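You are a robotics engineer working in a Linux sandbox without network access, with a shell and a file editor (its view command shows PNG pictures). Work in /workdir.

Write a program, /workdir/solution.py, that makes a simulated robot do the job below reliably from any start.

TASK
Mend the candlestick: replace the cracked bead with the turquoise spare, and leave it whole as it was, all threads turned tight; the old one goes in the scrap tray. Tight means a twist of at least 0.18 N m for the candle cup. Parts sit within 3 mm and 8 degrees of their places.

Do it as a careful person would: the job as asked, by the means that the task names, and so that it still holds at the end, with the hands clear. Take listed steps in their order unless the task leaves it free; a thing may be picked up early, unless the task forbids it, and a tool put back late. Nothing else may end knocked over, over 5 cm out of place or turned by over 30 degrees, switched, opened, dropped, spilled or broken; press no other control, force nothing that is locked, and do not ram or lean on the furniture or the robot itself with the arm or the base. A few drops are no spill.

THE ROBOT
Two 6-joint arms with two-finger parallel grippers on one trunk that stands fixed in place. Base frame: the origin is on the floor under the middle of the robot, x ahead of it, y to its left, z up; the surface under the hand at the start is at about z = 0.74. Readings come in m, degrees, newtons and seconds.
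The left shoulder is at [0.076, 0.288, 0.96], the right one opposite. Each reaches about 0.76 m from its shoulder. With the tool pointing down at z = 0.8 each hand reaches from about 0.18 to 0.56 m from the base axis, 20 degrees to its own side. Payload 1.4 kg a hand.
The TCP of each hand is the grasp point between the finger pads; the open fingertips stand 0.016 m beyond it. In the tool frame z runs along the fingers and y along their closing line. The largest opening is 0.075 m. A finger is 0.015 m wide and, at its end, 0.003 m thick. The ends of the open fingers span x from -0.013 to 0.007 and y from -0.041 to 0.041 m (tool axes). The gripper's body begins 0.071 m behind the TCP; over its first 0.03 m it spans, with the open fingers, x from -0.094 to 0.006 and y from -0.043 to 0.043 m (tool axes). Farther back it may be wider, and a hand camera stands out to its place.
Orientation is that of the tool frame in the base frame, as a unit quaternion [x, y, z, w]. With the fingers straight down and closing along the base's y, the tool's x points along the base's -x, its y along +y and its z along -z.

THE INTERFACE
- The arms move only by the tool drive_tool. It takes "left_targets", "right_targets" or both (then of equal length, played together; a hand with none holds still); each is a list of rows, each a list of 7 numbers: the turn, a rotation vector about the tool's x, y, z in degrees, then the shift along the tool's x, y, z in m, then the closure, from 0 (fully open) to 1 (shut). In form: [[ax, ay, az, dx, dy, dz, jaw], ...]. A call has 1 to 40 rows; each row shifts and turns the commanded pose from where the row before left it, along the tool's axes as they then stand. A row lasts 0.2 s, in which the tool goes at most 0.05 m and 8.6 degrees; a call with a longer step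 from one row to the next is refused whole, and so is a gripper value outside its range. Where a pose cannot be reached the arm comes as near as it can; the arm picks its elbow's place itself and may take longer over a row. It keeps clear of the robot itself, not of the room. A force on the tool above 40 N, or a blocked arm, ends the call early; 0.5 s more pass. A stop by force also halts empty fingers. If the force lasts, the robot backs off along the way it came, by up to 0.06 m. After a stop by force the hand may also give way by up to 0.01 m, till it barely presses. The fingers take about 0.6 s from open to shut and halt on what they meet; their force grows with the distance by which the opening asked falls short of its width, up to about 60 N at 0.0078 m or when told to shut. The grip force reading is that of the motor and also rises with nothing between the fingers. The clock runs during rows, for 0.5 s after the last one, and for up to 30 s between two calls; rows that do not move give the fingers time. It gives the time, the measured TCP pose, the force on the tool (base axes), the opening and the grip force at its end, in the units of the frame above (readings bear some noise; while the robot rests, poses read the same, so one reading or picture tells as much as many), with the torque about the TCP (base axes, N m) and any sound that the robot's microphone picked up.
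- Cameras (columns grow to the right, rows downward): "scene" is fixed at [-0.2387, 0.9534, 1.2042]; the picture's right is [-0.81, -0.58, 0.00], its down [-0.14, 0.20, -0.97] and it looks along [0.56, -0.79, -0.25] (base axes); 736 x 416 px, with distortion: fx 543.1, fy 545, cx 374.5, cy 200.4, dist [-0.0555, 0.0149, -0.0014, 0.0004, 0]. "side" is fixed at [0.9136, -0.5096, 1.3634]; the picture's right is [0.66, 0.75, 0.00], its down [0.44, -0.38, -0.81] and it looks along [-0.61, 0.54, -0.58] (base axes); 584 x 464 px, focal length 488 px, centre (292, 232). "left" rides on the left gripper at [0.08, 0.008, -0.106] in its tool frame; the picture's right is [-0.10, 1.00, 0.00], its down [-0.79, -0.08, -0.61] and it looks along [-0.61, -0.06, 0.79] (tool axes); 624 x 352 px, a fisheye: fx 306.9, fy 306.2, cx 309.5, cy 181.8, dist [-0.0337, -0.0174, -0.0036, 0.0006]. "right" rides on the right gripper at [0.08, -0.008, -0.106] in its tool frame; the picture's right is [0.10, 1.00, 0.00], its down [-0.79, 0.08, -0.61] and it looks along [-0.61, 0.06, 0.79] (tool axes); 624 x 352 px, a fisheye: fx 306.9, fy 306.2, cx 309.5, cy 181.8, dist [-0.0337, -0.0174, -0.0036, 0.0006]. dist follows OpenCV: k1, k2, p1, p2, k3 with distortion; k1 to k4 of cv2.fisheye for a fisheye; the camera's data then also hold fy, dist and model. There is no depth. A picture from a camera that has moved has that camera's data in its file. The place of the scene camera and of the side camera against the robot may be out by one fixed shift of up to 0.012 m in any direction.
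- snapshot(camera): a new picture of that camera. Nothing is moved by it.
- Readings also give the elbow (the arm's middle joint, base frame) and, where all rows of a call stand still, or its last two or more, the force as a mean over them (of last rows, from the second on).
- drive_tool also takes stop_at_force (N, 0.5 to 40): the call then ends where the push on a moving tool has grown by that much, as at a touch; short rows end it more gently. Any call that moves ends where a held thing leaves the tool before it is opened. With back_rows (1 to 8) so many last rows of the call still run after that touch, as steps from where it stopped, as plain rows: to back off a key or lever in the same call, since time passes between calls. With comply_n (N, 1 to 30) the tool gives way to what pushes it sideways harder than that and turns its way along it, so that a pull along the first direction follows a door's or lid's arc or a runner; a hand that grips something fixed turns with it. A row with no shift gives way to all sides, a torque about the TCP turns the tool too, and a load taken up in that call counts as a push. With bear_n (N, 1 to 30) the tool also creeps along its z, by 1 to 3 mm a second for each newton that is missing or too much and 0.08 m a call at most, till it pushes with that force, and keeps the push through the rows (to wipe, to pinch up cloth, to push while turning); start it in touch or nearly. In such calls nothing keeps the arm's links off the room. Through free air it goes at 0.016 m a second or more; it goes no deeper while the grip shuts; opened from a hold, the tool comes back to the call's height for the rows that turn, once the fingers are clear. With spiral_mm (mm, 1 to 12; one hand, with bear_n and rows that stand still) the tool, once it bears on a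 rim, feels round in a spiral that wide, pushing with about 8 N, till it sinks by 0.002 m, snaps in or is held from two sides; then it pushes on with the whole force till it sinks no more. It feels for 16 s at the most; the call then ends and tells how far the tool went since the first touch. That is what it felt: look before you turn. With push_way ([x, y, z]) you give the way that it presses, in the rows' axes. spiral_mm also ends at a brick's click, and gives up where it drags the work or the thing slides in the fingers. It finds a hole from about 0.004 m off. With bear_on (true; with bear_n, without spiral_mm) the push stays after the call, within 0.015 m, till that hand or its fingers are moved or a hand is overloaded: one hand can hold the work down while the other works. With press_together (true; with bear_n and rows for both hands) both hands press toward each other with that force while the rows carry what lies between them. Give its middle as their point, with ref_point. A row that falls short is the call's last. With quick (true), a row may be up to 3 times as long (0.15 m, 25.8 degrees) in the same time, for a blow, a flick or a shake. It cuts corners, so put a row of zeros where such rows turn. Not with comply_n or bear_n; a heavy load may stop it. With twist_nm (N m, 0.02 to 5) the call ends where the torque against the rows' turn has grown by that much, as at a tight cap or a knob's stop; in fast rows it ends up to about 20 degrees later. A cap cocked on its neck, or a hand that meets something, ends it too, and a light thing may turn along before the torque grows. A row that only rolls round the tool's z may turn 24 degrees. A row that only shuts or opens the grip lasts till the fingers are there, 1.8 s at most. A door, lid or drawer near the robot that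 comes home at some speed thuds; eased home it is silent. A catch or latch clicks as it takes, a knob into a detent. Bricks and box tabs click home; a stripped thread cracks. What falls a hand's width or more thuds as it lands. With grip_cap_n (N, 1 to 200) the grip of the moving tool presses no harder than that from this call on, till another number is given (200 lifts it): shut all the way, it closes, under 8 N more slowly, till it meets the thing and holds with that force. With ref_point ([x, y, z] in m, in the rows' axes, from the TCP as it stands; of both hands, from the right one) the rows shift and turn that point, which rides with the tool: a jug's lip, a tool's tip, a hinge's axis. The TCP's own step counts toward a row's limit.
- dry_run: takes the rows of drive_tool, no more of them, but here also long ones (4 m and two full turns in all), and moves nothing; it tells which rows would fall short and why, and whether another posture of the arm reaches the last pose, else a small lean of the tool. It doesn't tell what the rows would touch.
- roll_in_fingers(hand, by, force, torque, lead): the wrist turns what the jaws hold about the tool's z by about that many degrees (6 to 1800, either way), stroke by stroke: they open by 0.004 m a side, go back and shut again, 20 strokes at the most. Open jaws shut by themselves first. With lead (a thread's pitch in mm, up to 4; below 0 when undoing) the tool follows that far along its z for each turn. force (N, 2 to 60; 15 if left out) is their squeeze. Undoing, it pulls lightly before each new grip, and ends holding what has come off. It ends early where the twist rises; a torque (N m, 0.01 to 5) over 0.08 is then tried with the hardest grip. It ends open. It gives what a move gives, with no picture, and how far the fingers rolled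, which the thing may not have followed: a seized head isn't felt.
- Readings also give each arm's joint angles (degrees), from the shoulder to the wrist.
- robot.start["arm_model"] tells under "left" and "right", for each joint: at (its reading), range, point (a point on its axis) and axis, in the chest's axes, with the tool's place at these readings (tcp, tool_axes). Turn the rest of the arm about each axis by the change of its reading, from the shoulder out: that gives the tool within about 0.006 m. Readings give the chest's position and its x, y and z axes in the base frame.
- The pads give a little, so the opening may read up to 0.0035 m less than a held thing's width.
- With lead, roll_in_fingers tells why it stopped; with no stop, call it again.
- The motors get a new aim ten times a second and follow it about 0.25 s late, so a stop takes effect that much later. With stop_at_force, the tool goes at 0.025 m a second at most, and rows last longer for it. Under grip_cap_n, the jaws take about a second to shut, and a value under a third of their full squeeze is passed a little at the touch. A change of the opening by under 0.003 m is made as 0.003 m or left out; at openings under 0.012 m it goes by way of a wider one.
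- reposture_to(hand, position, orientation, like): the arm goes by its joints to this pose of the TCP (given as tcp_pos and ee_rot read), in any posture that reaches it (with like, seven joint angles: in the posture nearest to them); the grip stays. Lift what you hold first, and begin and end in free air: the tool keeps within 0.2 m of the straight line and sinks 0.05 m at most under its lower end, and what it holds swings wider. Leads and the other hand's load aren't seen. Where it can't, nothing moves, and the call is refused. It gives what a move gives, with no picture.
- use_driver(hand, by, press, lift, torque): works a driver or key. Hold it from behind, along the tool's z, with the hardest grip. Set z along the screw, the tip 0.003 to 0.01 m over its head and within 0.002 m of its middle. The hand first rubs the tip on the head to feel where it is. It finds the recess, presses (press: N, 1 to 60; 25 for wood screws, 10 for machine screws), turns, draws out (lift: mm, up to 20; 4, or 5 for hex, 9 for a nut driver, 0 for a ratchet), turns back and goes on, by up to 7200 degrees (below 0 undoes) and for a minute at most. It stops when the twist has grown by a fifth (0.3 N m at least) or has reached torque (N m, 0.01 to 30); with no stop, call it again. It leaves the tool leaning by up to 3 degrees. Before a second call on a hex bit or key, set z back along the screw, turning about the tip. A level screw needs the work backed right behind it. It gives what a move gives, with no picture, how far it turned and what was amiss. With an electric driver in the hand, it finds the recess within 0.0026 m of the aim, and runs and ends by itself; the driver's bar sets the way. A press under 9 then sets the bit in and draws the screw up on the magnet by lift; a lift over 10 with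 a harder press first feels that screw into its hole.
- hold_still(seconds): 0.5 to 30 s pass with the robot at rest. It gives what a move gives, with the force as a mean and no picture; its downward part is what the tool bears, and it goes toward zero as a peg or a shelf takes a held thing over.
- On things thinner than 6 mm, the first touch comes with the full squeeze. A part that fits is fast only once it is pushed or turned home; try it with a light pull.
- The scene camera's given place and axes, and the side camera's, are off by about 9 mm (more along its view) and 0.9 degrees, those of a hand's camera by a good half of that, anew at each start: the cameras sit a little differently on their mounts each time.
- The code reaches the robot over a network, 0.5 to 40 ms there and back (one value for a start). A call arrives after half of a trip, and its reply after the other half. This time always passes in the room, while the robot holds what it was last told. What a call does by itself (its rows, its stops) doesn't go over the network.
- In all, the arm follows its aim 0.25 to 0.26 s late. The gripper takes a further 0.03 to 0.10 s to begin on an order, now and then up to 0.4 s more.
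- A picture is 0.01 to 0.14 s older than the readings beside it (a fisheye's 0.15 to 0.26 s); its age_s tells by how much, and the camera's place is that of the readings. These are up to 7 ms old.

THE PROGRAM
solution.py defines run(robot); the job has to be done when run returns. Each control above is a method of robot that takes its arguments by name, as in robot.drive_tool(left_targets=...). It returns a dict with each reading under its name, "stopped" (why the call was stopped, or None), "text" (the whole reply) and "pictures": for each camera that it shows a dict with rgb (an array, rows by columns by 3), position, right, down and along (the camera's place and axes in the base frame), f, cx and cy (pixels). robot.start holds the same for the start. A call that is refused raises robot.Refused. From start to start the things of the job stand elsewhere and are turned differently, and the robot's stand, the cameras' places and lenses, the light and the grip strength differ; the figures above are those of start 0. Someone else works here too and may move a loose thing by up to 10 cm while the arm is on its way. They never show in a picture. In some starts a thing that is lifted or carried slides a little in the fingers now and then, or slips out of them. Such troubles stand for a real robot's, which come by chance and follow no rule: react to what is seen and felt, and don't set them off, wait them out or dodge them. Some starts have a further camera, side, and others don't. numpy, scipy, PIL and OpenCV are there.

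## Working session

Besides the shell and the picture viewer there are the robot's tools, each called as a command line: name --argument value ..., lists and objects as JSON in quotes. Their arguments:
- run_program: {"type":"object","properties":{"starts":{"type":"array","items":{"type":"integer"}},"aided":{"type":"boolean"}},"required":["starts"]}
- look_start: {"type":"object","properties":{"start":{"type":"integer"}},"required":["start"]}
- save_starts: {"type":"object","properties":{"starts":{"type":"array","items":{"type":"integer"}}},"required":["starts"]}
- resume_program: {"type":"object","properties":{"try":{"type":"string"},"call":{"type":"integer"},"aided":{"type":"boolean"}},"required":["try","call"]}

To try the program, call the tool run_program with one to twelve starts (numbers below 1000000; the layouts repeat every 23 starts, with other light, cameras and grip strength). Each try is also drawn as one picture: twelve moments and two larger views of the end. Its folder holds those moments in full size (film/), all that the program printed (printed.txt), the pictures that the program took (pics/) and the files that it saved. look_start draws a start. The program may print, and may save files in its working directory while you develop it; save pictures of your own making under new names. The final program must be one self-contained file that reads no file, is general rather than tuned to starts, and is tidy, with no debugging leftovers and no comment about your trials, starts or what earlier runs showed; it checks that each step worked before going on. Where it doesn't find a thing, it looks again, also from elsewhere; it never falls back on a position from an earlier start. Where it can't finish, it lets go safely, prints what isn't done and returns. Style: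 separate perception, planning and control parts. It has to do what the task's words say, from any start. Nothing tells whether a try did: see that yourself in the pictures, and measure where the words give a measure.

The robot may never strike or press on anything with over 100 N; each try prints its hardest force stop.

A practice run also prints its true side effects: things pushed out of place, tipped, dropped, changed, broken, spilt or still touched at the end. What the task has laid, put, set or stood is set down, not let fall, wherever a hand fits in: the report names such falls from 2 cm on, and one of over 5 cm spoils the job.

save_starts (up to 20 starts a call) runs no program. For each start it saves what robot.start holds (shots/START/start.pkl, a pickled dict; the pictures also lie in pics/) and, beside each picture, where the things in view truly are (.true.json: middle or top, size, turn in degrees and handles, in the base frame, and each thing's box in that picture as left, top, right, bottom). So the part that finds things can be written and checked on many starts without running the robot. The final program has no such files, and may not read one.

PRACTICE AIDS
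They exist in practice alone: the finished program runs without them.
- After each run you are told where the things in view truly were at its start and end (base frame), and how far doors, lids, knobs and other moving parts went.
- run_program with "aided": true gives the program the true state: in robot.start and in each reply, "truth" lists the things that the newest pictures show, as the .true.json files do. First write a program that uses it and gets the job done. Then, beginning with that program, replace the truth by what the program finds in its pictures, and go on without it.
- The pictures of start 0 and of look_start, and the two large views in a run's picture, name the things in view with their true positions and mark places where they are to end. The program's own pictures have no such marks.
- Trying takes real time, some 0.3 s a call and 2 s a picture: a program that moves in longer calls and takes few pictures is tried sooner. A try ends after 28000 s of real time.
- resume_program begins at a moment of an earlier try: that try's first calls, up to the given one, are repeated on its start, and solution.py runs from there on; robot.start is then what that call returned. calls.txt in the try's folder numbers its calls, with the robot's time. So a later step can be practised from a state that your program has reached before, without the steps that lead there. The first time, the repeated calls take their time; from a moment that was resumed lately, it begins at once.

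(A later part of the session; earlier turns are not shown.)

View /workdir/pics/all_scene.png

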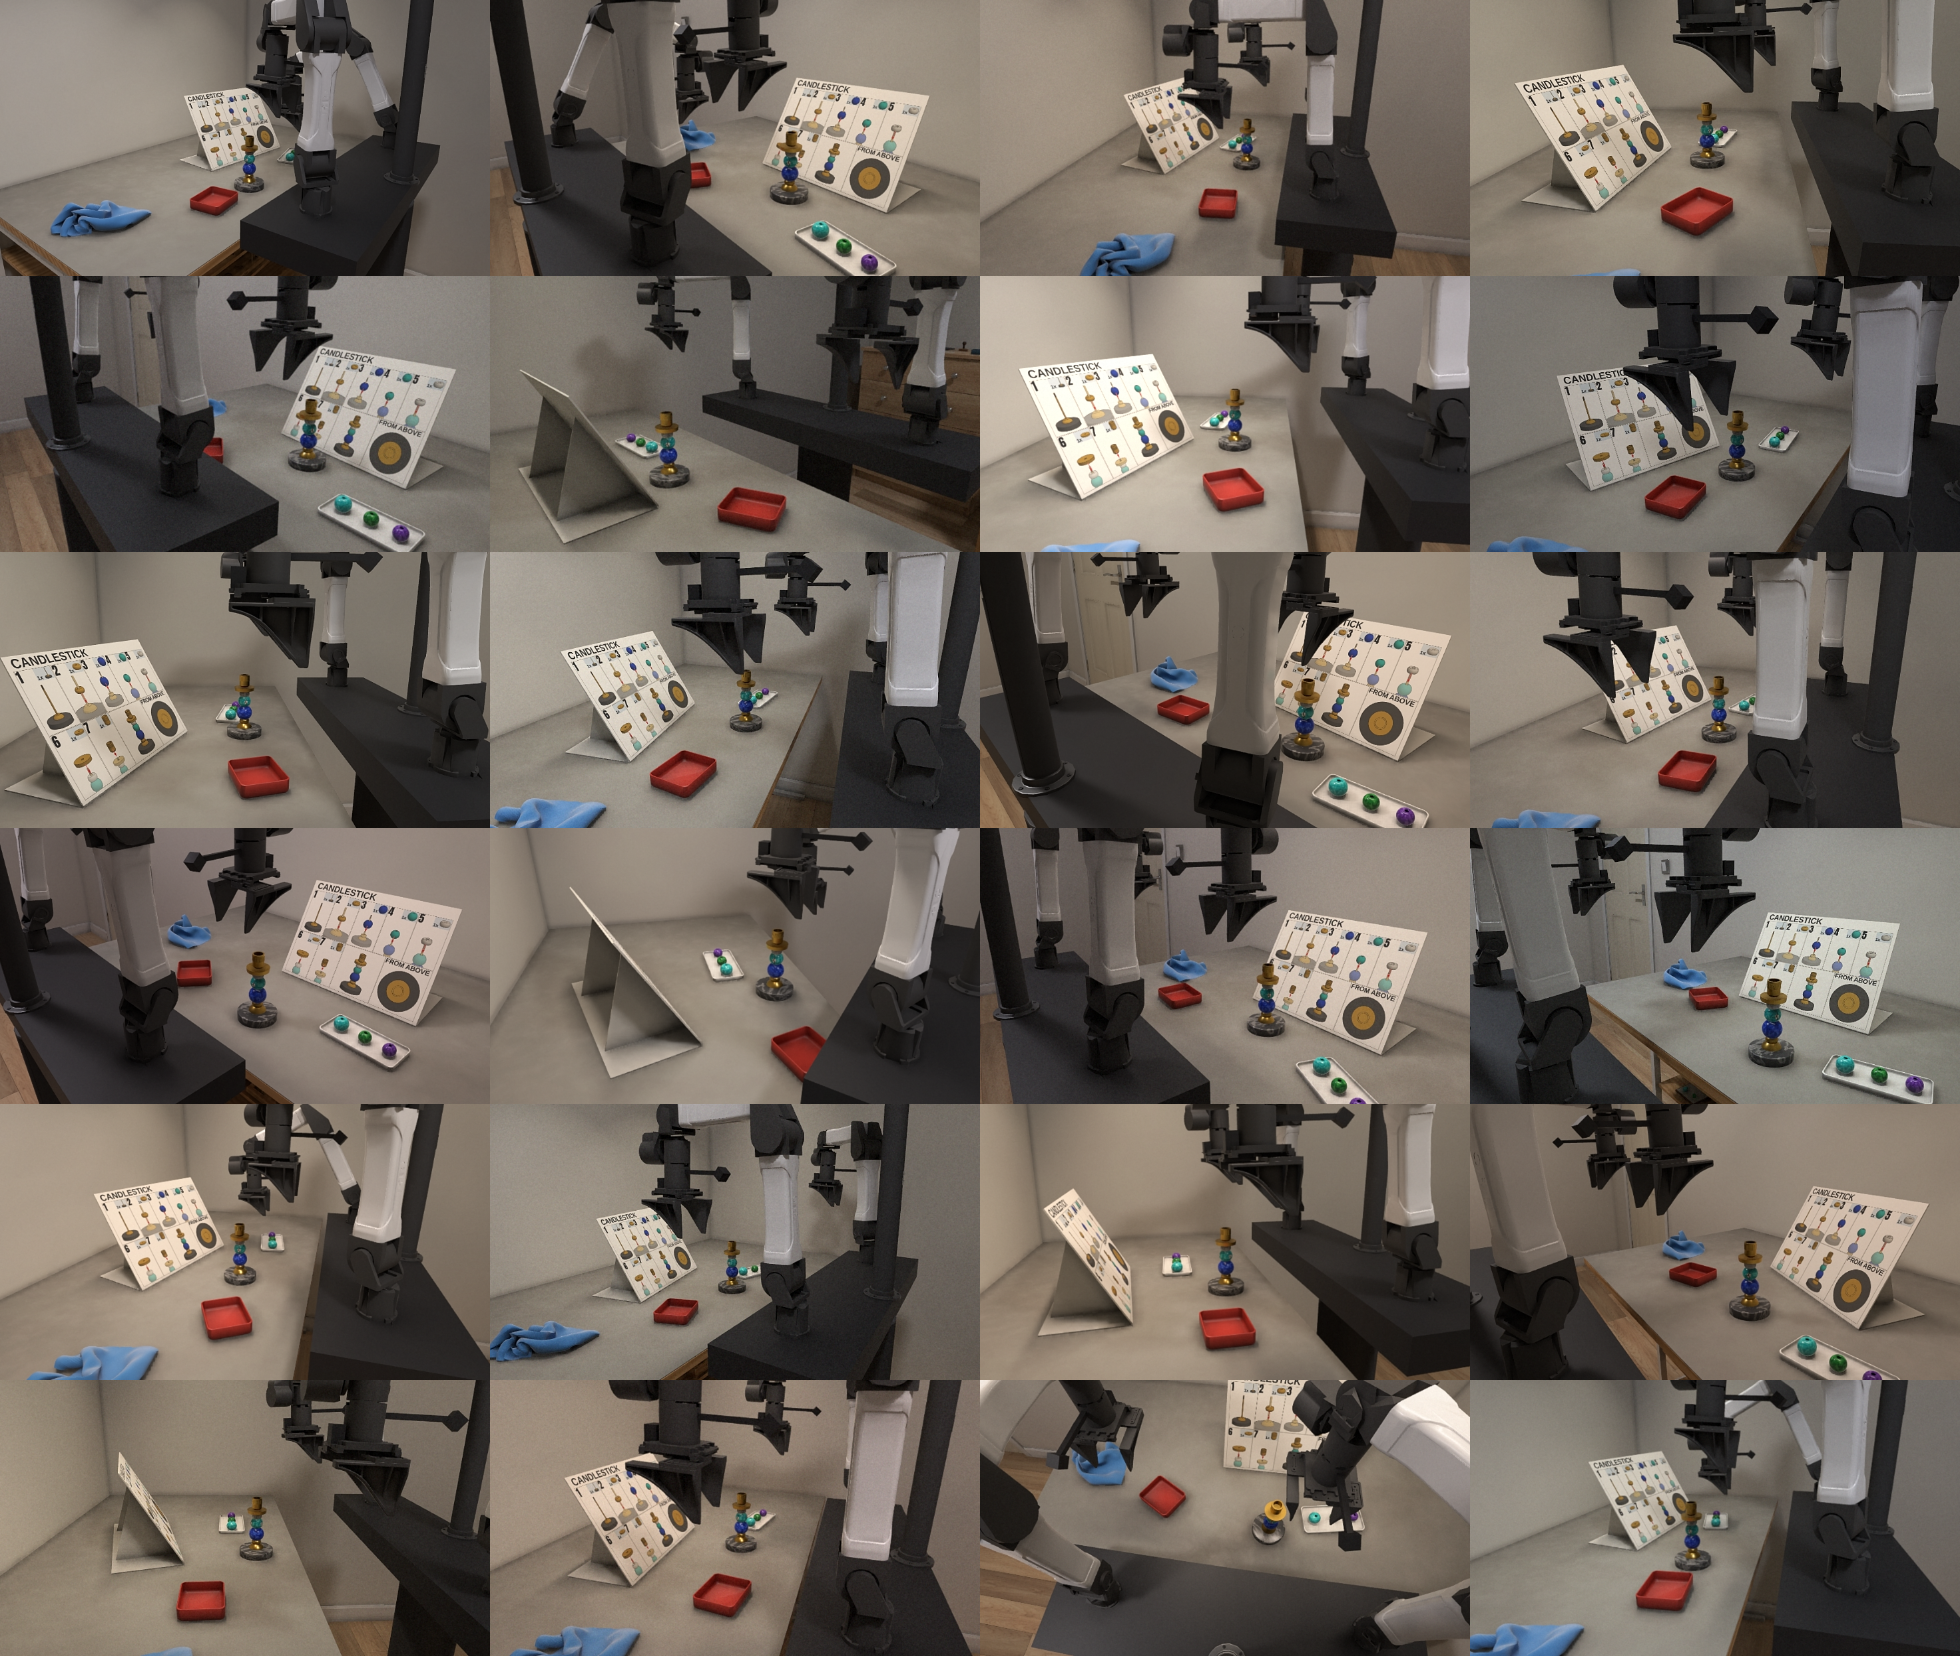

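View /workdir/pics/all_right.png

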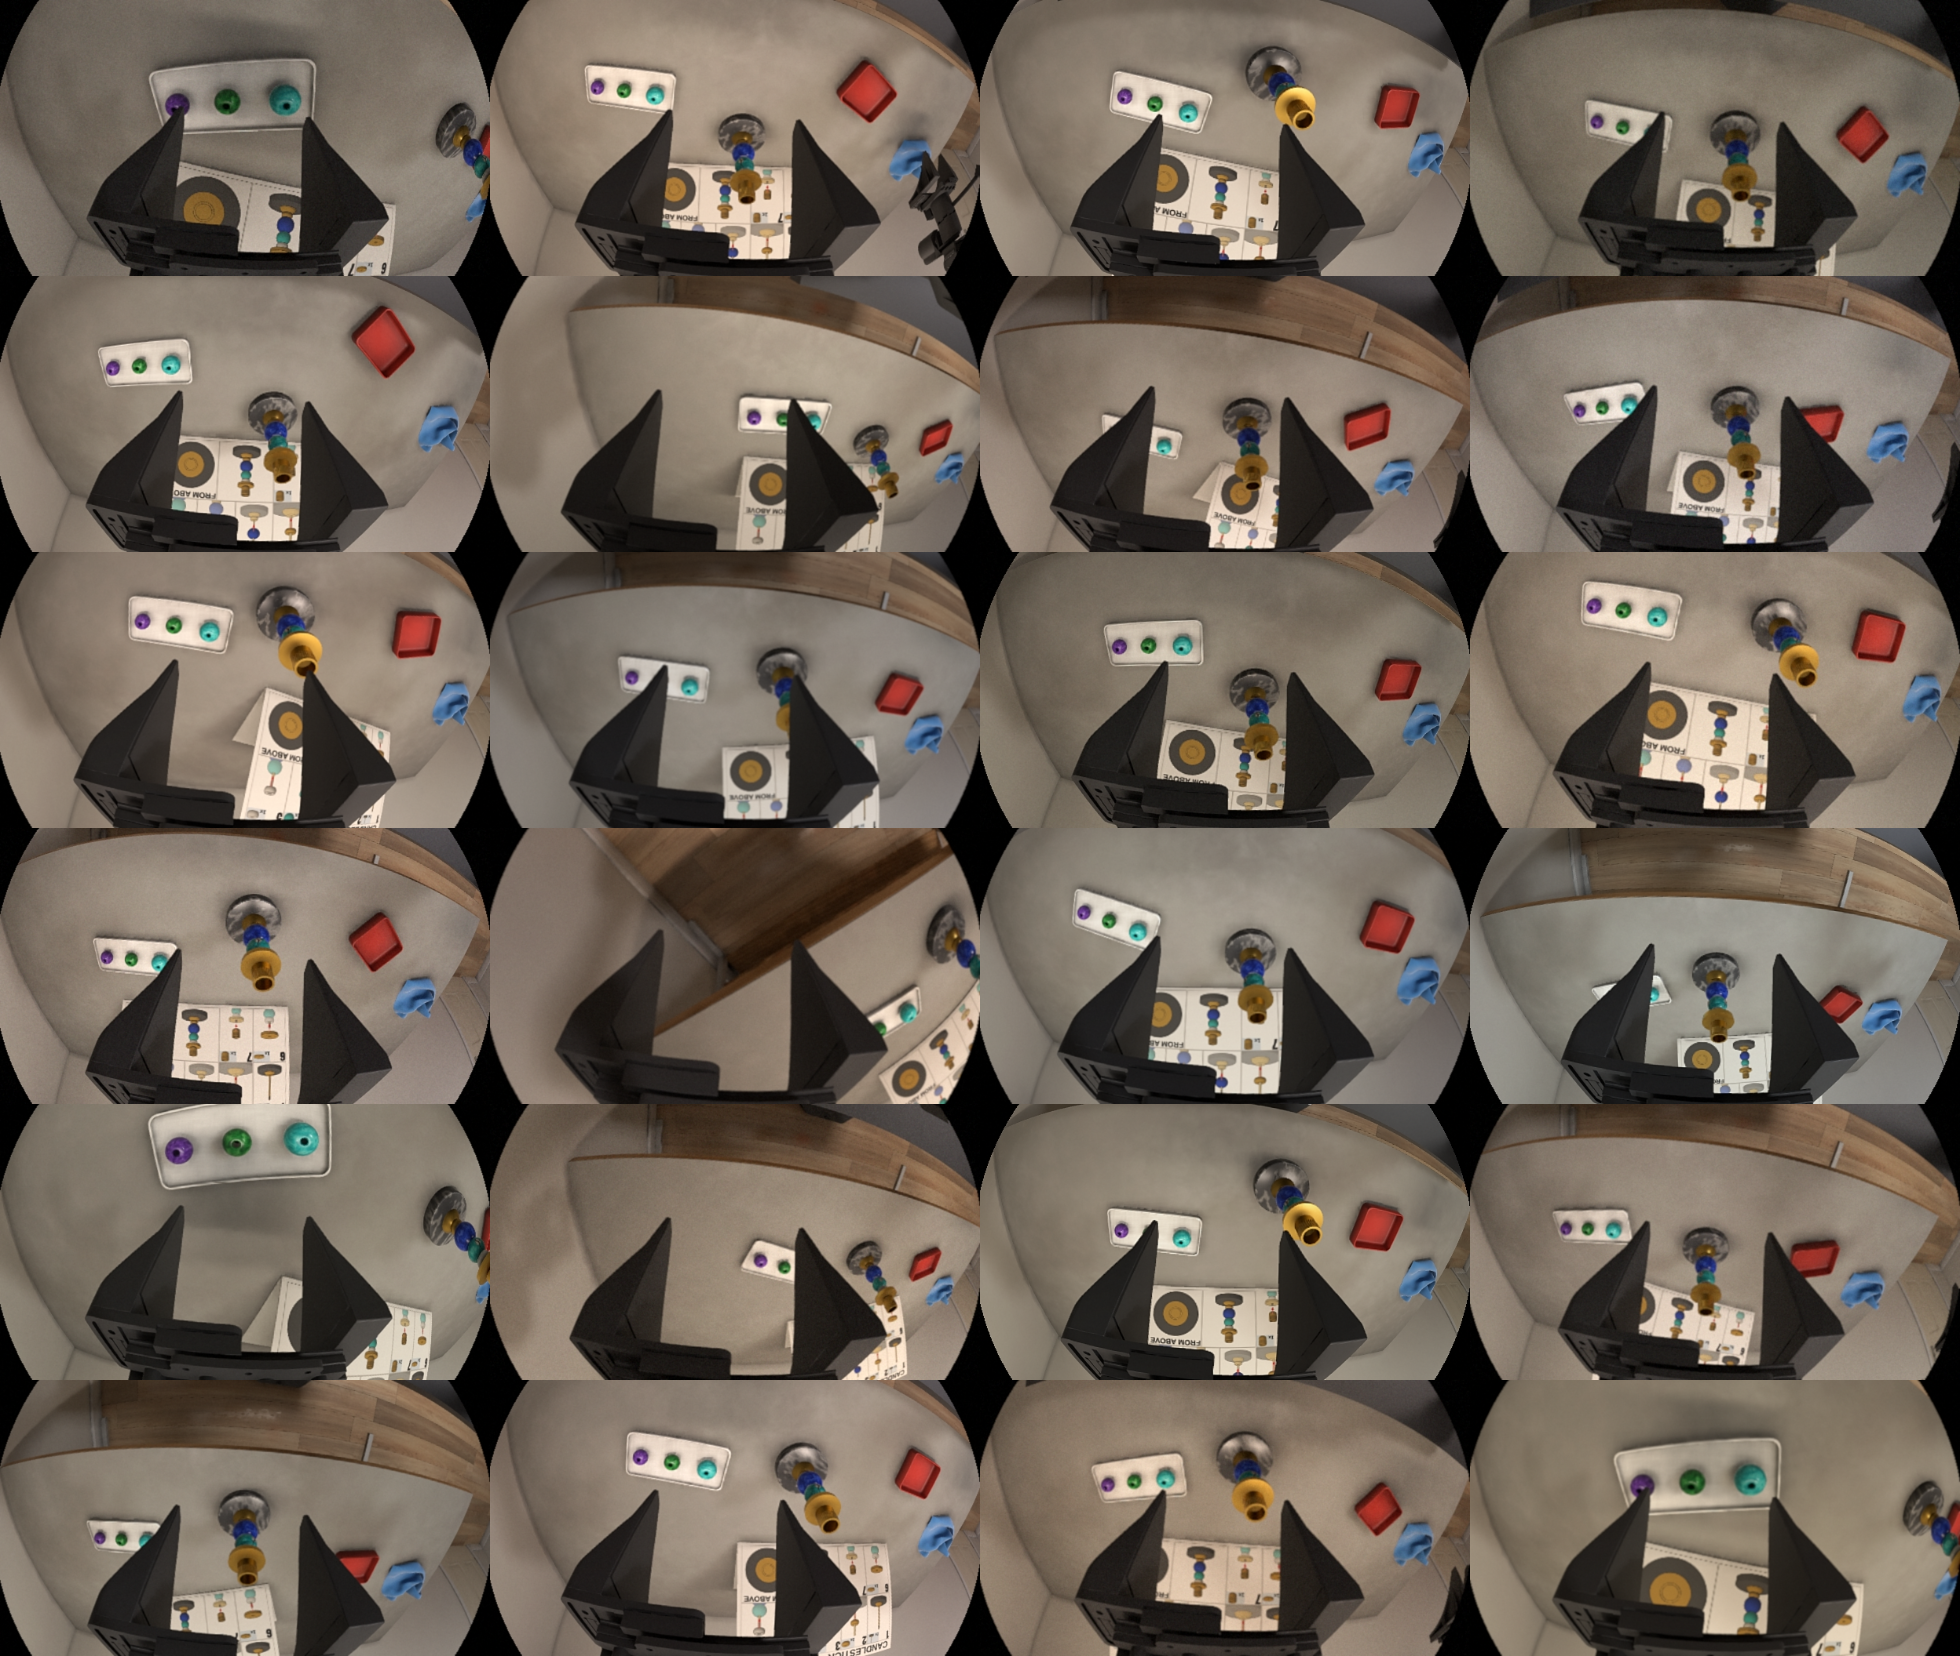

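```bash
cd /workdir; python3 - <<'E'
import cv2,numpy as np,json
out=[]
for s,cam in [(15,'scene'),(13,'scene'),(12,'scene'),(6,'scene'),(1,'side'),(3,'side')]:
    im=cv2.imread(f'shots/{s}/pics/000_{cam}.png')
    T=json.load(open(f'shots/{s}/pics/000_{cam}.true.json'))['things']
    b=np.array([t['box'] for t in T if 'box' in t and t['name'] in('candle cup','candlestick foot')])
    if len(b)<1: continue
    cx=(b[:,0].min()+b[:,2].max())//2; cy=(b[:,1].min()+b[:,3].max())//2
    c=cv2.getRectSubPix(im,(100,160),(float(cx),float(cy)))
    out.append(cv2.resize(c,None,fx=3.2,fy=3.2,interpolation=cv2.INTER_CUBIC))
a=np.hstack(out)
im=cv2.imread('shots/8/pics/000_scene.png')[130:390,0:300]
b=cv2.resize(im,None,fx=3,fy=3,interpolation=cv2.INTER_CUBIC)
im=cv2.imread('shots/12/pics/000_scene.png')[60:320,410:710]
c=cv2.resize(im,None,fx=3,fy=3,interpolation=cv2.INTER_CUBIC)
b=np.hstack([b,c]); b=np.pad(b,((0,0),(0,a.shape[1]-b.shape[1]),(0,0)))
cv2.imwrite('pics/z.png',np.vstack([a,b]))
E
```

```text
(no output)
```

View /workdir/pics/z.png

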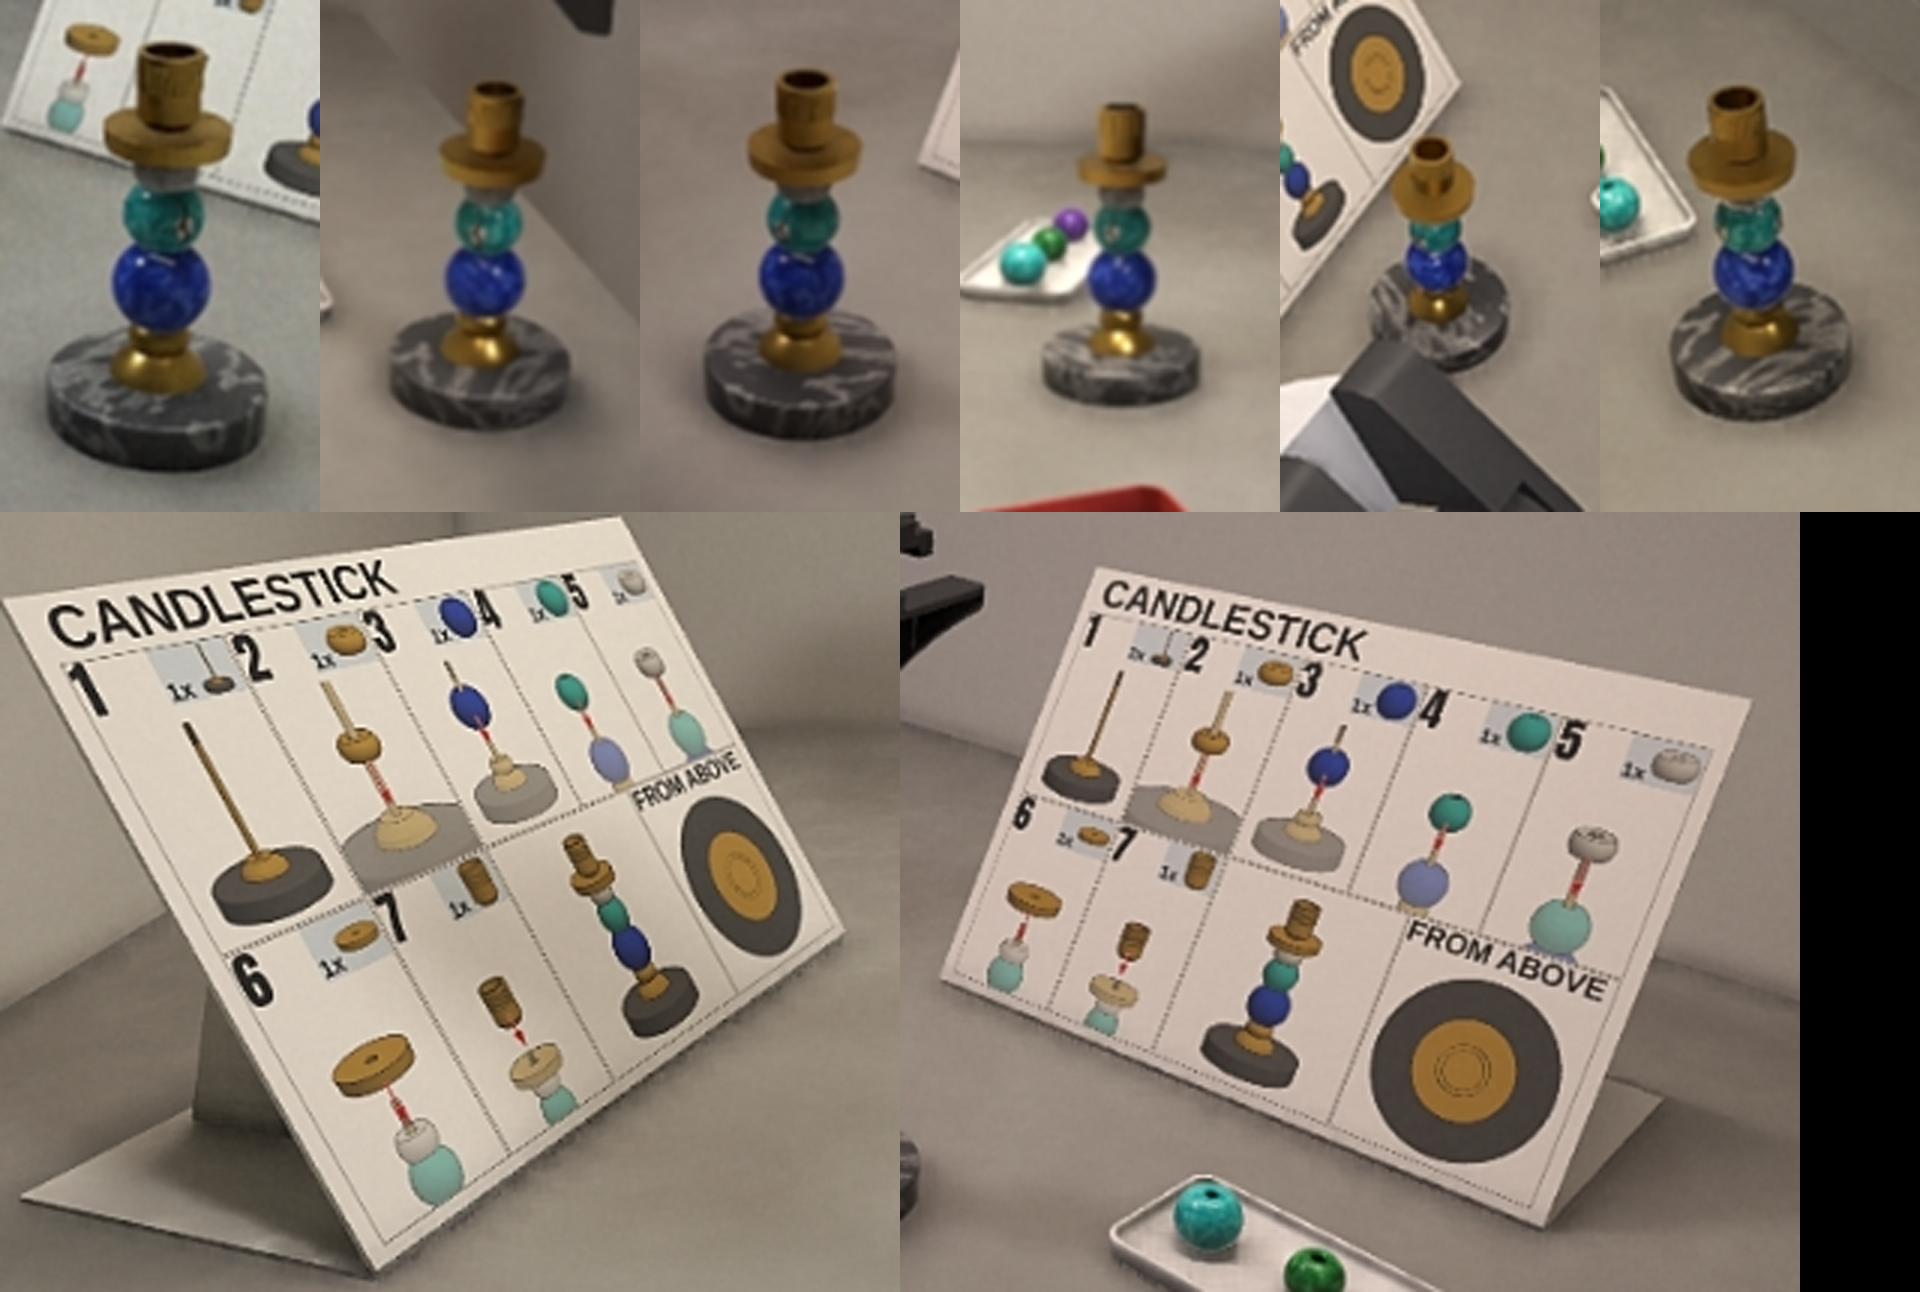

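```bash
cd /workdir; pip list 2>/dev/null | head -40; cat > a1.py <<'E'
import json,glob,pickle,numpy as np,cv2
from scipy.spatial.transform import Rotation as Ro
from scipy.optimize import least_squares
np.set_printoptions(precision=4,suppress=True,linewidth=200)
def proj(p,X):
    r=np.hypot(X[:,0],X[:,1]); th=np.arctan2(r,X[:,2]); k=p['dist']
    td=th*(1+k[0]*th**2+k[1]*th**4+k[2]*th**6+k[3]*th**8)
    return np.c_[p['cx']+p['f']*td*X[:,0]/r,p['cy']+p['fy']*td*X[:,1]/r]
for s in range(0,26):
    st=pickle.load(open(f'shots/{s}/start.pkl','rb'))
    for h in ['right']:
        p=st['pictures'][h]
        Rt=Ro.from_quat(st[h+'_ee_rot']).as_matrix(); t=np.array(st[h+'_tcp_pos'])
        Rc=np.c_[p['right'],p['down'],p['along']]
        T=json.load(open(f'shots/{s}/pics/000_{h}.true.json'))['things']
        X=[];U=[]
        for th in T:
            if 'box' in th and th['name'] in('lapis globe','turquoise spare','malachite spare','amethyst spare','candle cup','scrap tray','drip pan','spares dish'):
                X.append(th['centre']);b=th['box'];U.append([(b[0]+b[2])/2,(b[1]+b[3])/2])
        X=np.array(X);U=np.array(U)
        def f(x):
            R=Ro.from_rotvec(x[:3]).as_matrix()@Rc
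            return np.r_[(proj(p,(X-p['position']-x[3:])@R)-U).ravel(),x[3:]*20]
        r=least_squares(f,np.zeros(6),loss='soft_l1')
        print(s,h,'mount',Rt.T@(p['position']-t),(Rt.T@Rc)[:,2],'f',p['f'],p['rgb'].shape[:2],'n',len(X),'rot',np.degrees(r.x[:3]).round(1),'dp',(r.x[3:]*1e3).round(0),'res',np.abs(r.fun).mean().round(1))
E
python3 a1.py
```

```text
0 right mount [ 0.079  -0.0085 -0.1075] [-0.6082  0.0589  0.7916] f 306.9 (352, 624) n 8 rot [-1.8 -2.4  3.5] dp [-8. -7. -3.] res 1.2
1 right mount [ 0.0793 -0.007  -0.1072] [-0.6098  0.0593  0.7903] f 306.9 (352, 624) n 8 rot [ 2.5 -4.2  2.8] dp [-7. -7. -2.] res 0.8
2 right mount [ 0.0795 -0.0071 -0.1076] [-0.6085  0.0592  0.7913] f 306.9 (352, 624) n 8 rot [ 1.8  2.  -1.5] dp [-3. -8.  4.] res 0.5
3 right mount [ 0.0797 -0.0087 -0.1073] [-0.6102  0.0609  0.7899] f 306.9 (352, 624) n 7 rot [-2.7  2.6 -2.6] dp [-10. -13.   7.] res 0.8
4 right mount [ 0.0798 -0.0076 -0.1071] [-0.608   0.0609  0.7916] f 306.9 (352, 624) n 8 rot [ 0.   2.1 -1.3] dp [12.  4.  8.] res 0.8
5 right mount [ 0.0799 -0.0085 -0.1071] [-0.6104  0.0606  0.7898] f 306.9 (352, 624) n 8 rot [-0.7 -2.1  2.5] dp [  0.  -8. -15.] res 0.4
6 right mount [ 0.0789 -0.0072 -0.1072] [-0.609   0.0586  0.791 ] f 306.9 (352, 624) n 6 rot [-1.6 -1.7  2.1] dp [ -7.  -2. -12.] res 0.5
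7 right mount [ 0.0788 -0.0077 -0.1072] [-0.6069  0.059   0.7926] f 306.9 (352, 624) n 8 rot [ 2.2 -4.  -5.4] dp [ -5.  21. -22.] res 0.4
8 right mount [ 0.0794 -0.0083 -0.1072] [-0.6086  0.06    0.7912] f 306.9 (352, 624) n 8 rot [ 0.3 -4.5 -1.6] dp [-11.  -0. -12.] res 0.4
9 right mount [ 0.0792 -0.0084 -0.1077] [-0.6093  0.0579  0.7908] f 306.9 (352, 624) n 7 rot [-3.5 -2.4 -3.8] dp [-22.  28.  -2.] res 1.0
10 right mount [ 0.079  -0.008  -0.1074] [-0.6099  0.0603  0.7901] f 306.9 (352, 624) n 8 rot [-0.1 -1.6  0.4] dp [-20. -13. -12.] res 0.3
11 right mount [ 0.0792 -0.0077 -0.1073] [-0.609   0.0581  0.7911] f 306.9 (352, 624) n 8 rot [-0.9 -2.5 -1.7] dp [-13.   1.  -3.] res 0.5
12 right mount [ 0.0793 -0.0071 -0.107 ] [-0.6093  0.059   0.7908] f 306.9 (352, 624) n 8 rot [ 3.6 -4.4  0.9] dp [-19. -12. -16.] res 0.6
13 right mount [ 0.0791 -0.0076 -0.107 ] [-0.6094  0.0576  0.7907] f 306.9 (352, 624) n 5 rot [-24.6  -2.6  -7.8] dp [-33. 157.  63.] res 3.1
14 right mount [ 0.0803 -0.0073 -0.1075] [-0.6094  0.059   0.7907] f 306.9 (352, 624) n 8 rot [-0.6 -5.2 -1.9] dp [-25.  -4. -17.] res 0.8
15 right mount [ 0.0796 -0.0085 -0.1073] [-0.6093  0.0607  0.7907] f 306.9 (352, 624) n 4 rot [ 0.9 -5.6 -6.6] dp [-32.  26. -24.] res 0.4
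16 right mount [ 0.0791 -0.007  -0.1071] [-0.6075  0.056   0.7923] f 306.9 (352, 624) n 8 rot [0.4 1.5 2.1] dp [ 6. -7.  5.] res 1.5
17 right mount [ 0.0803 -0.0082 -0.1073] [-0.6105  0.0602  0.7896] f 306.9 (352, 624) n 7 rot [ 4.  -0.9  2.1] dp [  9.  -8. -16.] res 1.7
18 right mount [ 0.0796 -0.0081 -0.1073] [-0.61    0.0584  0.7903] f 306.9 (352, 624) n 7 rot [0.4 3.  1.4] dp [  0. -15.  -1.] res 0.6
19 right mount [ 0.0793 -0.0085 -0.1073] [-0.6092  0.0579  0.7909] f 306.9 (352, 624) n 7 rot [ 1.  -6.1  2.9] dp [-26.   7. -16.] res 0.7
20 right mount [ 0.0795 -0.0074 -0.1073] [-0.6088  0.0598  0.7911] f 306.9 (352, 624) n 7 rot [-1.5  6.4 -1.8] dp [13. -5. -4.] res 0.6
21 right mount [ 0.0785 -0.0079 -0.1075] [-0.6073  0.0599  0.7922] f 306.9 (352, 624) n 8 rot [ 2.  -4.   0.6] dp [-19.  -5.  -8.] res 0.4
22 right mount [ 0.0801 -0.0076 -0.1075] [-0.6098  0.0598  0.7904] f 306.9 (352, 624) n 8 rot [ 0.6 -1.5  1.9] dp [-10. -10.   2.] res 0.6
23 right mount [ 0.08   -0.0076 -0.107 ] [-0.6082  0.0605  0.7915] f 306.9 (352, 624) n 8 rot [-1.5 -2.1  3. ] dp [-7. -5. -3.] res 1.0
24 right mount [ 0.0791 -0.0074 -0.1072] [-0.6091  0.0586  0.791 ] f 306.9 (352, 624) n 8 rot [ 1.4 -7.9  3.8] dp [-31. -11. -19.] res 1.2
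25 right mount [ 0.0795 -0.0087 -0.1071] [-0.6095  0.061   0.7905] f 306.9 (352, 624) n 8 rot [ 0.3  2.4 -1.7] dp [  1. -12.   1.] res 1.1
```

```bash
cd /workdir; cat > a2.py <<'E'
import pickle,numpy as np
from scipy.spatial.transform import Rotation as Ro
np.set_printoptions(precision=4,suppress=True,linewidth=200)
def fk(m,q,show=False):
    R=np.eye(3);t=np.zeros(3);out=[]
    for a,p,q0,qi in zip(m['axis'],m['point'],m['at'],q):
        a=np.array(a,float);p=np.array(p)
        if not a.any(): continue
        out.append((R@a,R@p+t))
        Rj=Ro.from_rotvec(a/np.linalg.norm(a)*np.radians(qi-q0)).as_matrix()
        t=t+R@(p-Rj@p);R=R@Rj
    if show:
        for o in out: print('   ',*o)
    return R@np.array(m['tool_axes']).T,R@np.array(m['tcp'])+t
S=[pickle.load(open(f'shots/{s}/start.pkl','rb')) for s in range(12)]
for h in ['right','left']:
  for s in (0,3):
    R,t=fk(S[s]['arm_model'][h],[0,0,0,90,90,90,0],True);print(h,t,'\n',R)
  for st in S:
    m=st['arm_model'][h]
    R,t=fk(S[0]['arm_model'][h],m['at'])
    print(h,m['at'],st[h+'_joint angles'],(t-m['tcp'])*1e3,(np.array(m['tcp'])+[0,0,.96]-st[h+'_tcp_pos'])*1e3, np.degrees(Ro.from_matrix(R@np.array(m['tool_axes'])).as_rotvec()).round(2))
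E
python3 a2.py
```

```text
    [0. 0. 1.] [ 0.06   -0.3    -0.0409]
    [-0.  1.  0.] [ 0.08 -0.3   0.  ]
    [-0.  1. -0.] [ 0.08   -0.3     0.2639]
    [-0.  1.  0.] [ 0.325  -0.2999  0.324 ]
    [-1. -0.  0.] [ 0.3645 -0.3     0.25  ]
    [ 0. -0. -1.] [ 0.325  -0.3     0.2147]
right [ 0.281  -0.3     0.0837] 
 [[-1.     -0.      0.    ]
 [ 0.      1.     -0.    ]
 [-0.     -0.0001 -1.    ]]
    [0. 0. 1.] [ 0.06   -0.3    -0.0409]
    [-0.0001  1.      0.    ] [ 0.08 -0.3   0.  ]
    [-0.0001  1.      0.    ] [ 0.08   -0.2999  0.264 ]
    [-0.0001  1.      0.    ] [ 0.325  -0.2999  0.324 ]
    [-1. -0.  0.] [ 0.3645 -0.3     0.2499]
    [-0. -0. -1.] [ 0.325  -0.3     0.2147]
right [ 0.281  -0.3     0.0837] 
 [[-1.      0.0001 -0.    ]
 [-0.      1.     -0.    ]
 [-0.     -0.     -1.    ]]
right [0.32, 26.8, 0.0, 93.42, 59.6, 90.43, -0.34] [0.3, 26.8, 0.0, 93.4, 59.6, 90.4, -0.3] [0. 0. 0.] [ 0.1 -0.2  0.2] [-0. -0.  0.]
right [22.5, 2.09, 0.0, 90.26, 88.32, 89.59, 22.44] [22.5, 2.1, 0.0, 90.3, 88.3, 89.6, 22.4] [-0.0601  0.0625  0.0829] [0.1 0.  0. ] [ 0.   -0.    0.01]
right [20.22, -1.52, 0.0, 93.78, 87.39, 89.38, 20.18] [20.2, -1.5, 0.0, 93.8, 87.4, 89.4, 20.2] [-0.0201  0.0121  0.0637] [0.  0.1 0.2] [ 0.   -0.01  0.  ]
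right [36.83, 2.26, 0.0, 89.93, 84.93, 89.56, 36.81] [36.8, 2.3, 0.0, 89.9, 84.9, 89.6, 36.8] [-0.0676  0.0479  0.0696] [ 0.1 -0.1  0. ] [0. 0. 0.]
right [1.79, -3.88, 0.0, 96.14, 87.41, 89.57, 1.69] [1.8, -3.9, 0.0, 96.1, 87.4, 89.6, 1.7] [ 0.0335  0.0226 -0.0096] [0.1 0.1 0. ] [0. 0. 0.]
right [-41.93, 2.84, 0.0, 89.63, 86.82, 90.77, -41.58] [-41.9, 2.8, 0.0, 89.6, 86.8, 90.8, -41.6] [0.0696 0.0278 0.0204] [ 0.   0.  -0.1] [-0.    0.    0.01]
right [37.86, 4.46, 0.0, 87.71, 87.29, 89.44, 37.67] [37.9, 4.5, 0.0, 87.7, 87.3, 89.4, 37.7] [-0.0555 -0.0256  0.0734] [-0.1  0.  -0.1] [-0.01 -0.    0.  ]
right [38.28, 5.71, 0.0, 86.55, 88.39, 90.12, 37.8] [38.3, 5.7, 0.0, 86.5, 88.4, 90.1, 37.8] [-0.003  -0.0181 -0.025 ] [-0.1  0.   0. ] [-0.  0.  0.]
right [8.01, 3.44, 0.0, 88.89, 87.5, 89.54, 8.06] [8.0, 3.4, 0.0, 88.9, 87.5, 89.5, 8.1] [ 0.0246  0.0282 -0.0199] [0.2 0.  0.1] [ 0.  0. -0.]
right [24.71, 5.62, 0.0, 86.57, 87.48, 89.41, 24.54] [24.7, 5.6, 0.0, 86.6, 87.5, 89.4, 24.5] [-0.0397 -0.0059  0.0349] [-0.1  0.   0.1] [-0.    0.01  0.01]
right [23.53, 3.44, 0.0, 88.65, 87.36, 90.25, 23.29] [23.5, 3.4, 0.0, 88.7, 87.4, 90.2, 23.3] [-0.0678  0.0255  0.0377] [0.1 0.1 0.2] [-0.   -0.01  0.  ]
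right [6.17, 1.17, 0.0, 91.14, 87.48, 89.47, 6.12] [6.2, 1.2, 0.0, 91.1, 87.5, 89.5, 6.1] [0.033  0.0077 0.0518] [ 0.   0.4 -0. ] [-0.    0.01 -0.01]
    [ 0.  0. -1.] [ 0.06    0.3    -0.0409]
    [0.0001 1.     0.    ] [0.08   0.2999 0.    ]
    [0.0001 1.     0.    ] [0.08  0.3   0.264]
    [0.0001 1.     0.    ] [0.325  0.2999 0.3239]
    [ 1.     -0.0001 -0.    ] [0.3645 0.3    0.25  ]
    [0. 0. 1.] [0.3251 0.3    0.2146]
left [0.281  0.3    0.0837] 
 [[-1.  0. -0.]
 [-0.  1. -0.]
 [ 0. -0. -1.]]
    [ 0.  0. -1.] [ 0.06    0.3    -0.0409]
    [-0.  1.  0.] [0.08   0.2999 0.    ]
    [-0.  1.  0.] [0.08  0.3   0.264]
    [-0.  1.  0.] [0.325 0.3   0.324]
    [ 1.      0.     -0.0001] [0.3645 0.3    0.25  ]
    [ 0.0001 -0.      1.    ] [0.325  0.3    0.2147]
left [0.281  0.3    0.0837] 
 [[-1.     -0.     -0.0001]
 [ 0.      1.      0.    ]
 [ 0.0001  0.0001 -1.    ]]
left [35.92, 0.32, 0.01, 92.06, 87.52, 90.44, 35.76] [35.9, 0.3, 0.0, 92.1, 87.5, 90.4, 35.8] [0. 0. 0.] [-0.2  0.  -0.1] [-0.  0. -0.]
left [0.43, 26.64, 0.01, 93.53, 59.54, 90.41, -0.39] [0.4, 26.6, 0.0, 93.5, 59.5, 90.4, -0.4] [-0.0881 -0.0658  0.0246] [0.1 0.2 0. ] [ 0.01  0.01 -0.01]
left [0.16, 4.68, 0.01, 87.49, 87.52, 89.41, -0.37] [0.2, 4.7, 0.0, 87.5, 87.5, 89.4, -0.4] [ 0.0129 -0.0317 -0.0403] [ 0.1 -0.1  0.1] [-0.  0.  0.]
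left [0.42, 4.65, 0.01, 88.12, 86.9, 90.39, -0.34] [0.4, 4.7, 0.0, 88.1, 86.9, 90.4, -0.3] [-0.016  -0.0301 -0.0354] [ 0.3 -0.1  0. ] [-0.   -0.01 -0.  ]
left [0.34, 4.72, 0.01, 87.45, 87.19, 89.37, -0.38] [0.3, 4.7, 0.0, 87.4, 87.2, 89.4, -0.4] [-0.0262 -0.022   0.0036] [0.  0.1 0. ] [-0.    0.01 -0.01]
left [0.41, 4.73, 0.01, 87.66, 87.45, 90.45, -0.39] [0.4, 4.7, 0.0, 87.7, 87.4, 90.4, -0.4] [-0.084   0.0303  0.0047] [ 0.2  0.  -0.1] [0.   0.01 0.  ]
left [0.29, 4.75, 0.01, 87.63, 87.34, 90.42, -0.34] [0.3, 4.7, 0.0, 87.6, 87.3, 90.4, -0.3] [ 0.0016 -0.0836 -0.051 ] [0.  0.  0.1] [-0. -0.  0.]
left [-0.35, 4.72, 0.01, 87.93, 87.14, 89.54, -0.38] [-0.3, 4.7, 0.0, 87.9, 87.1, 89.5, -0.4] [-0.0008  0.0433 -0.0551] [ 0.1  0.  -0.1] [ 0. -0. -0.]
left [0.42, 4.79, 0.01, 87.54, 87.56, 89.82, -0.42] [0.4, 4.8, 0.0, 87.5, 87.6, 89.8, -0.4] [ 0.0164 -0.0179 -0.0283] [0. 0. 0.] [ 0.   -0.01 -0.  ]
left [0.24, 4.74, 0.01, 87.63, 87.37, 90.5, -0.44] [0.2, 4.7, 0.0, 87.6, 87.4, 90.5, -0.4] [-0.0354 -0.059   0.0137] [0. 0. 0.] [-0.    0.01  0.01]
left [0.33, 4.74, 0.01, 87.44, 87.03, 89.24, -0.47] [0.3, 4.7, 0.0, 87.4, 87.0, 89.2, -0.5] [ 0.004   0.0089 -0.0513] [0.1 0.1 0.2] [-0.  0. -0.]
left [0.38, 4.94, 0.01, 87.68, 88.29, 89.55, -0.39] [0.4, 4.9, 0.0, 87.7, 88.3, 89.5, -0.4] [-0.0208 -0.0306 -0.0223] [0.1 0.  0. ] [ 0.    0.01 -0.  ]
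```

```bash
mkdir -p /workdir/dev && cd /workdir
cat > dev/lib0.py <<'E'
import numpy as np, pickle
from scipy.spatial.transform import Rotation as Ro
def T_(R,t):
    T=np.eye(4);T[:3,:3]=R;T[:3,3]=t;return T
def rv(v): return Ro.from_rotvec(v).as_matrix()
def lg(R): return Ro.from_matrix(R).as_rotvec()
DOWN=np.diag([-1.,1,-1])
def ori(yaw=0,tilt=0): return rv([0,0,np.radians(yaw)])@rv([0,-np.radians(tilt),0])@DOWN
class Kin:
    def __init__(s,start,h):
        m=start['arm_model'][h]; ix=[0,1,3,4,5,6]
        s.ax=np.array(m['axis'],float)[ix]; s.ax/=np.linalg.norm(s.ax,axis=1)[:,None]
        s.pt=np.array(m['point'])[ix]+[0,0,0.96]; s.at=np.radians(m['at'])[ix]; s.rng=np.radians(m['range'])[ix]
        s.T0=T_(Ro.from_matrix(np.array(m['tool_axes']).T).as_matrix(),np.array(m['tcp'])+[0,0,0.96])
    def fk(s,q,jac=False):
        R=np.eye(3);t=np.zeros(3);A=[];P=[]
        for a,p,d in zip(s.ax,s.pt,q-s.at):
            A.append(R@a);P.append(R@p+t);Rj=rv(a*d);t=t+R@(p-Rj@p);R=R@Rj
        T=T_(R,t)@s.T0
        if not jac: return T
        A=np.array(A);return T,np.vstack([np.cross(A,T[:3,3]-P).T,A.T]),A,np.array(P)
    def ik(s,G,q):
        q=q.copy()
        for i in range(60):
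            T,J,_,_=s.fk(q,True);e=np.r_[G[:3,3]-T[:3,3],lg(G[:3,:3]@T[:3,:3].T)]
            if np.abs(e).max()<1e-7:break
            d=np.linalg.solve(J.T@J+1e-5*np.eye(6),J.T@e);q=np.clip(q+d*min(1,.3/np.abs(d).max()),*s.rng.T)
        return q,np.linalg.norm(e)
def pose(r,h): return T_(Ro.from_quat(r[h+'_ee_rot']).as_matrix(),r[h+'_tcp_pos'])
def joints(r,h): return np.radians(r[h+'_joint angles'])[[0,1,3,4,5,6]]
def rows_to(A,G,jaw,v=.03,w=7,n=None):
    d=lg(A[:3,:3].T@G[:3,:3]);p=G[:3,3]-A[:3,3]
    n=n or int(max(1,np.ceil(np.linalg.norm(p)/v),np.ceil(np.degrees(np.linalg.norm(d))/w)))
    return [list(np.degrees(d/n))+list((A[:3,:3]@rv(d*i/n)).T@p/n)+[jaw] for i in range(n)]
E
cat > dev/e1.py <<'E'
def run(robot):
    np.set_printoptions(precision=2,suppress=True,linewidth=200)
    st=robot.start;h='right';K=Kin(st,h);log=[]
    foot=[t for t in st['truth'] if t['name']=='candlestick foot'][0]['centre']
    S={'cmd':pose(st,h),'jaw':0.}
    def go(G,tag='',pic=False,**k):
        rows=rows_to(S['cmd'],G,S['jaw'],**k)
        r=robot.drive_tool(right_targets=rows);S['cmd']=G
        M=pose(r,h);q=joints(r,h);qc,_=K.ik(G,q);qm,_=K.ik(M,q)
        print(tag,r['time_s'],'err',(M[:3,3]-G[:3,3])*1e3,'dq',np.degrees(qm-qc),'F',r[h+'_contact_force'],r['stopped'],list(r['pictures']))
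        if not log: print(r['text'])
        if pic:
            r2=robot.hold_still(seconds=0.5); p=robot.snapshot(camera=h)
            log.append(dict(tag=tag,cmd=G,r=p,r0={k:v for k,v in r.items() if k!='pictures'},r1=r2,jaw=S['jaw']))
            if len(log)==1: print(p['text'],r2['text'])
        return r
    c=np.array([foot[0],foot[1],0.96])
    G0=T_(ori(20,15),c)
    go(G0,'first',True)
    for ax in (0,1,2):
        for d in (1,2,3,4,6,8,7,6,5,4,3,2,1,0,-1):
            G=G0.copy();G[ax,3]+=d*1e-3;go(G,f'ax{ax} {d}')
    for j in (0.3,0.6,1.0,0.0):
        S['jaw']=j;go(G0,f'jaw{j}',True)
    q0,_=K.ik(G0,K.at)
    for j in range(6):
        for sg in (1,-1):
            q=q0.copy();q[j]+=sg*np.radians(4)
            go(K.fk(q),'via');go(G0,f'back{j}{sg}',True)
    for yaw,tilt,dx,dy,z in [(70,10,0,0,.96),(110,5,0,0,.96),(-30,10,0,0,.96),(-70,5,0,0,.96),(20,0,0,0,.96),(20,30,0,0,.96),(20,45,-.04,0,.97),(20,20,-.1,-.04,.96),(20,30,-.1,-.04,.85),(20,10,-.1,-.04,.85),(60,30,-.05,-.12,.82),(60,30,-.05,-.12,.96),(-20,30,-.08,.08,.96),(20,15,0,0,1.02),(20,15,0,0,.96)]:
        go(T_(ori(yaw,tilt),[c[0]+dx,c[1]+dy,z]),f'p{yaw},{tilt}',True)
    pickle.dump(dict(start=st,log=log),open('log.pkl','wb'))
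E
cat dev/lib0.py dev/e1.py > solution.py
```

```text
(no output)
```

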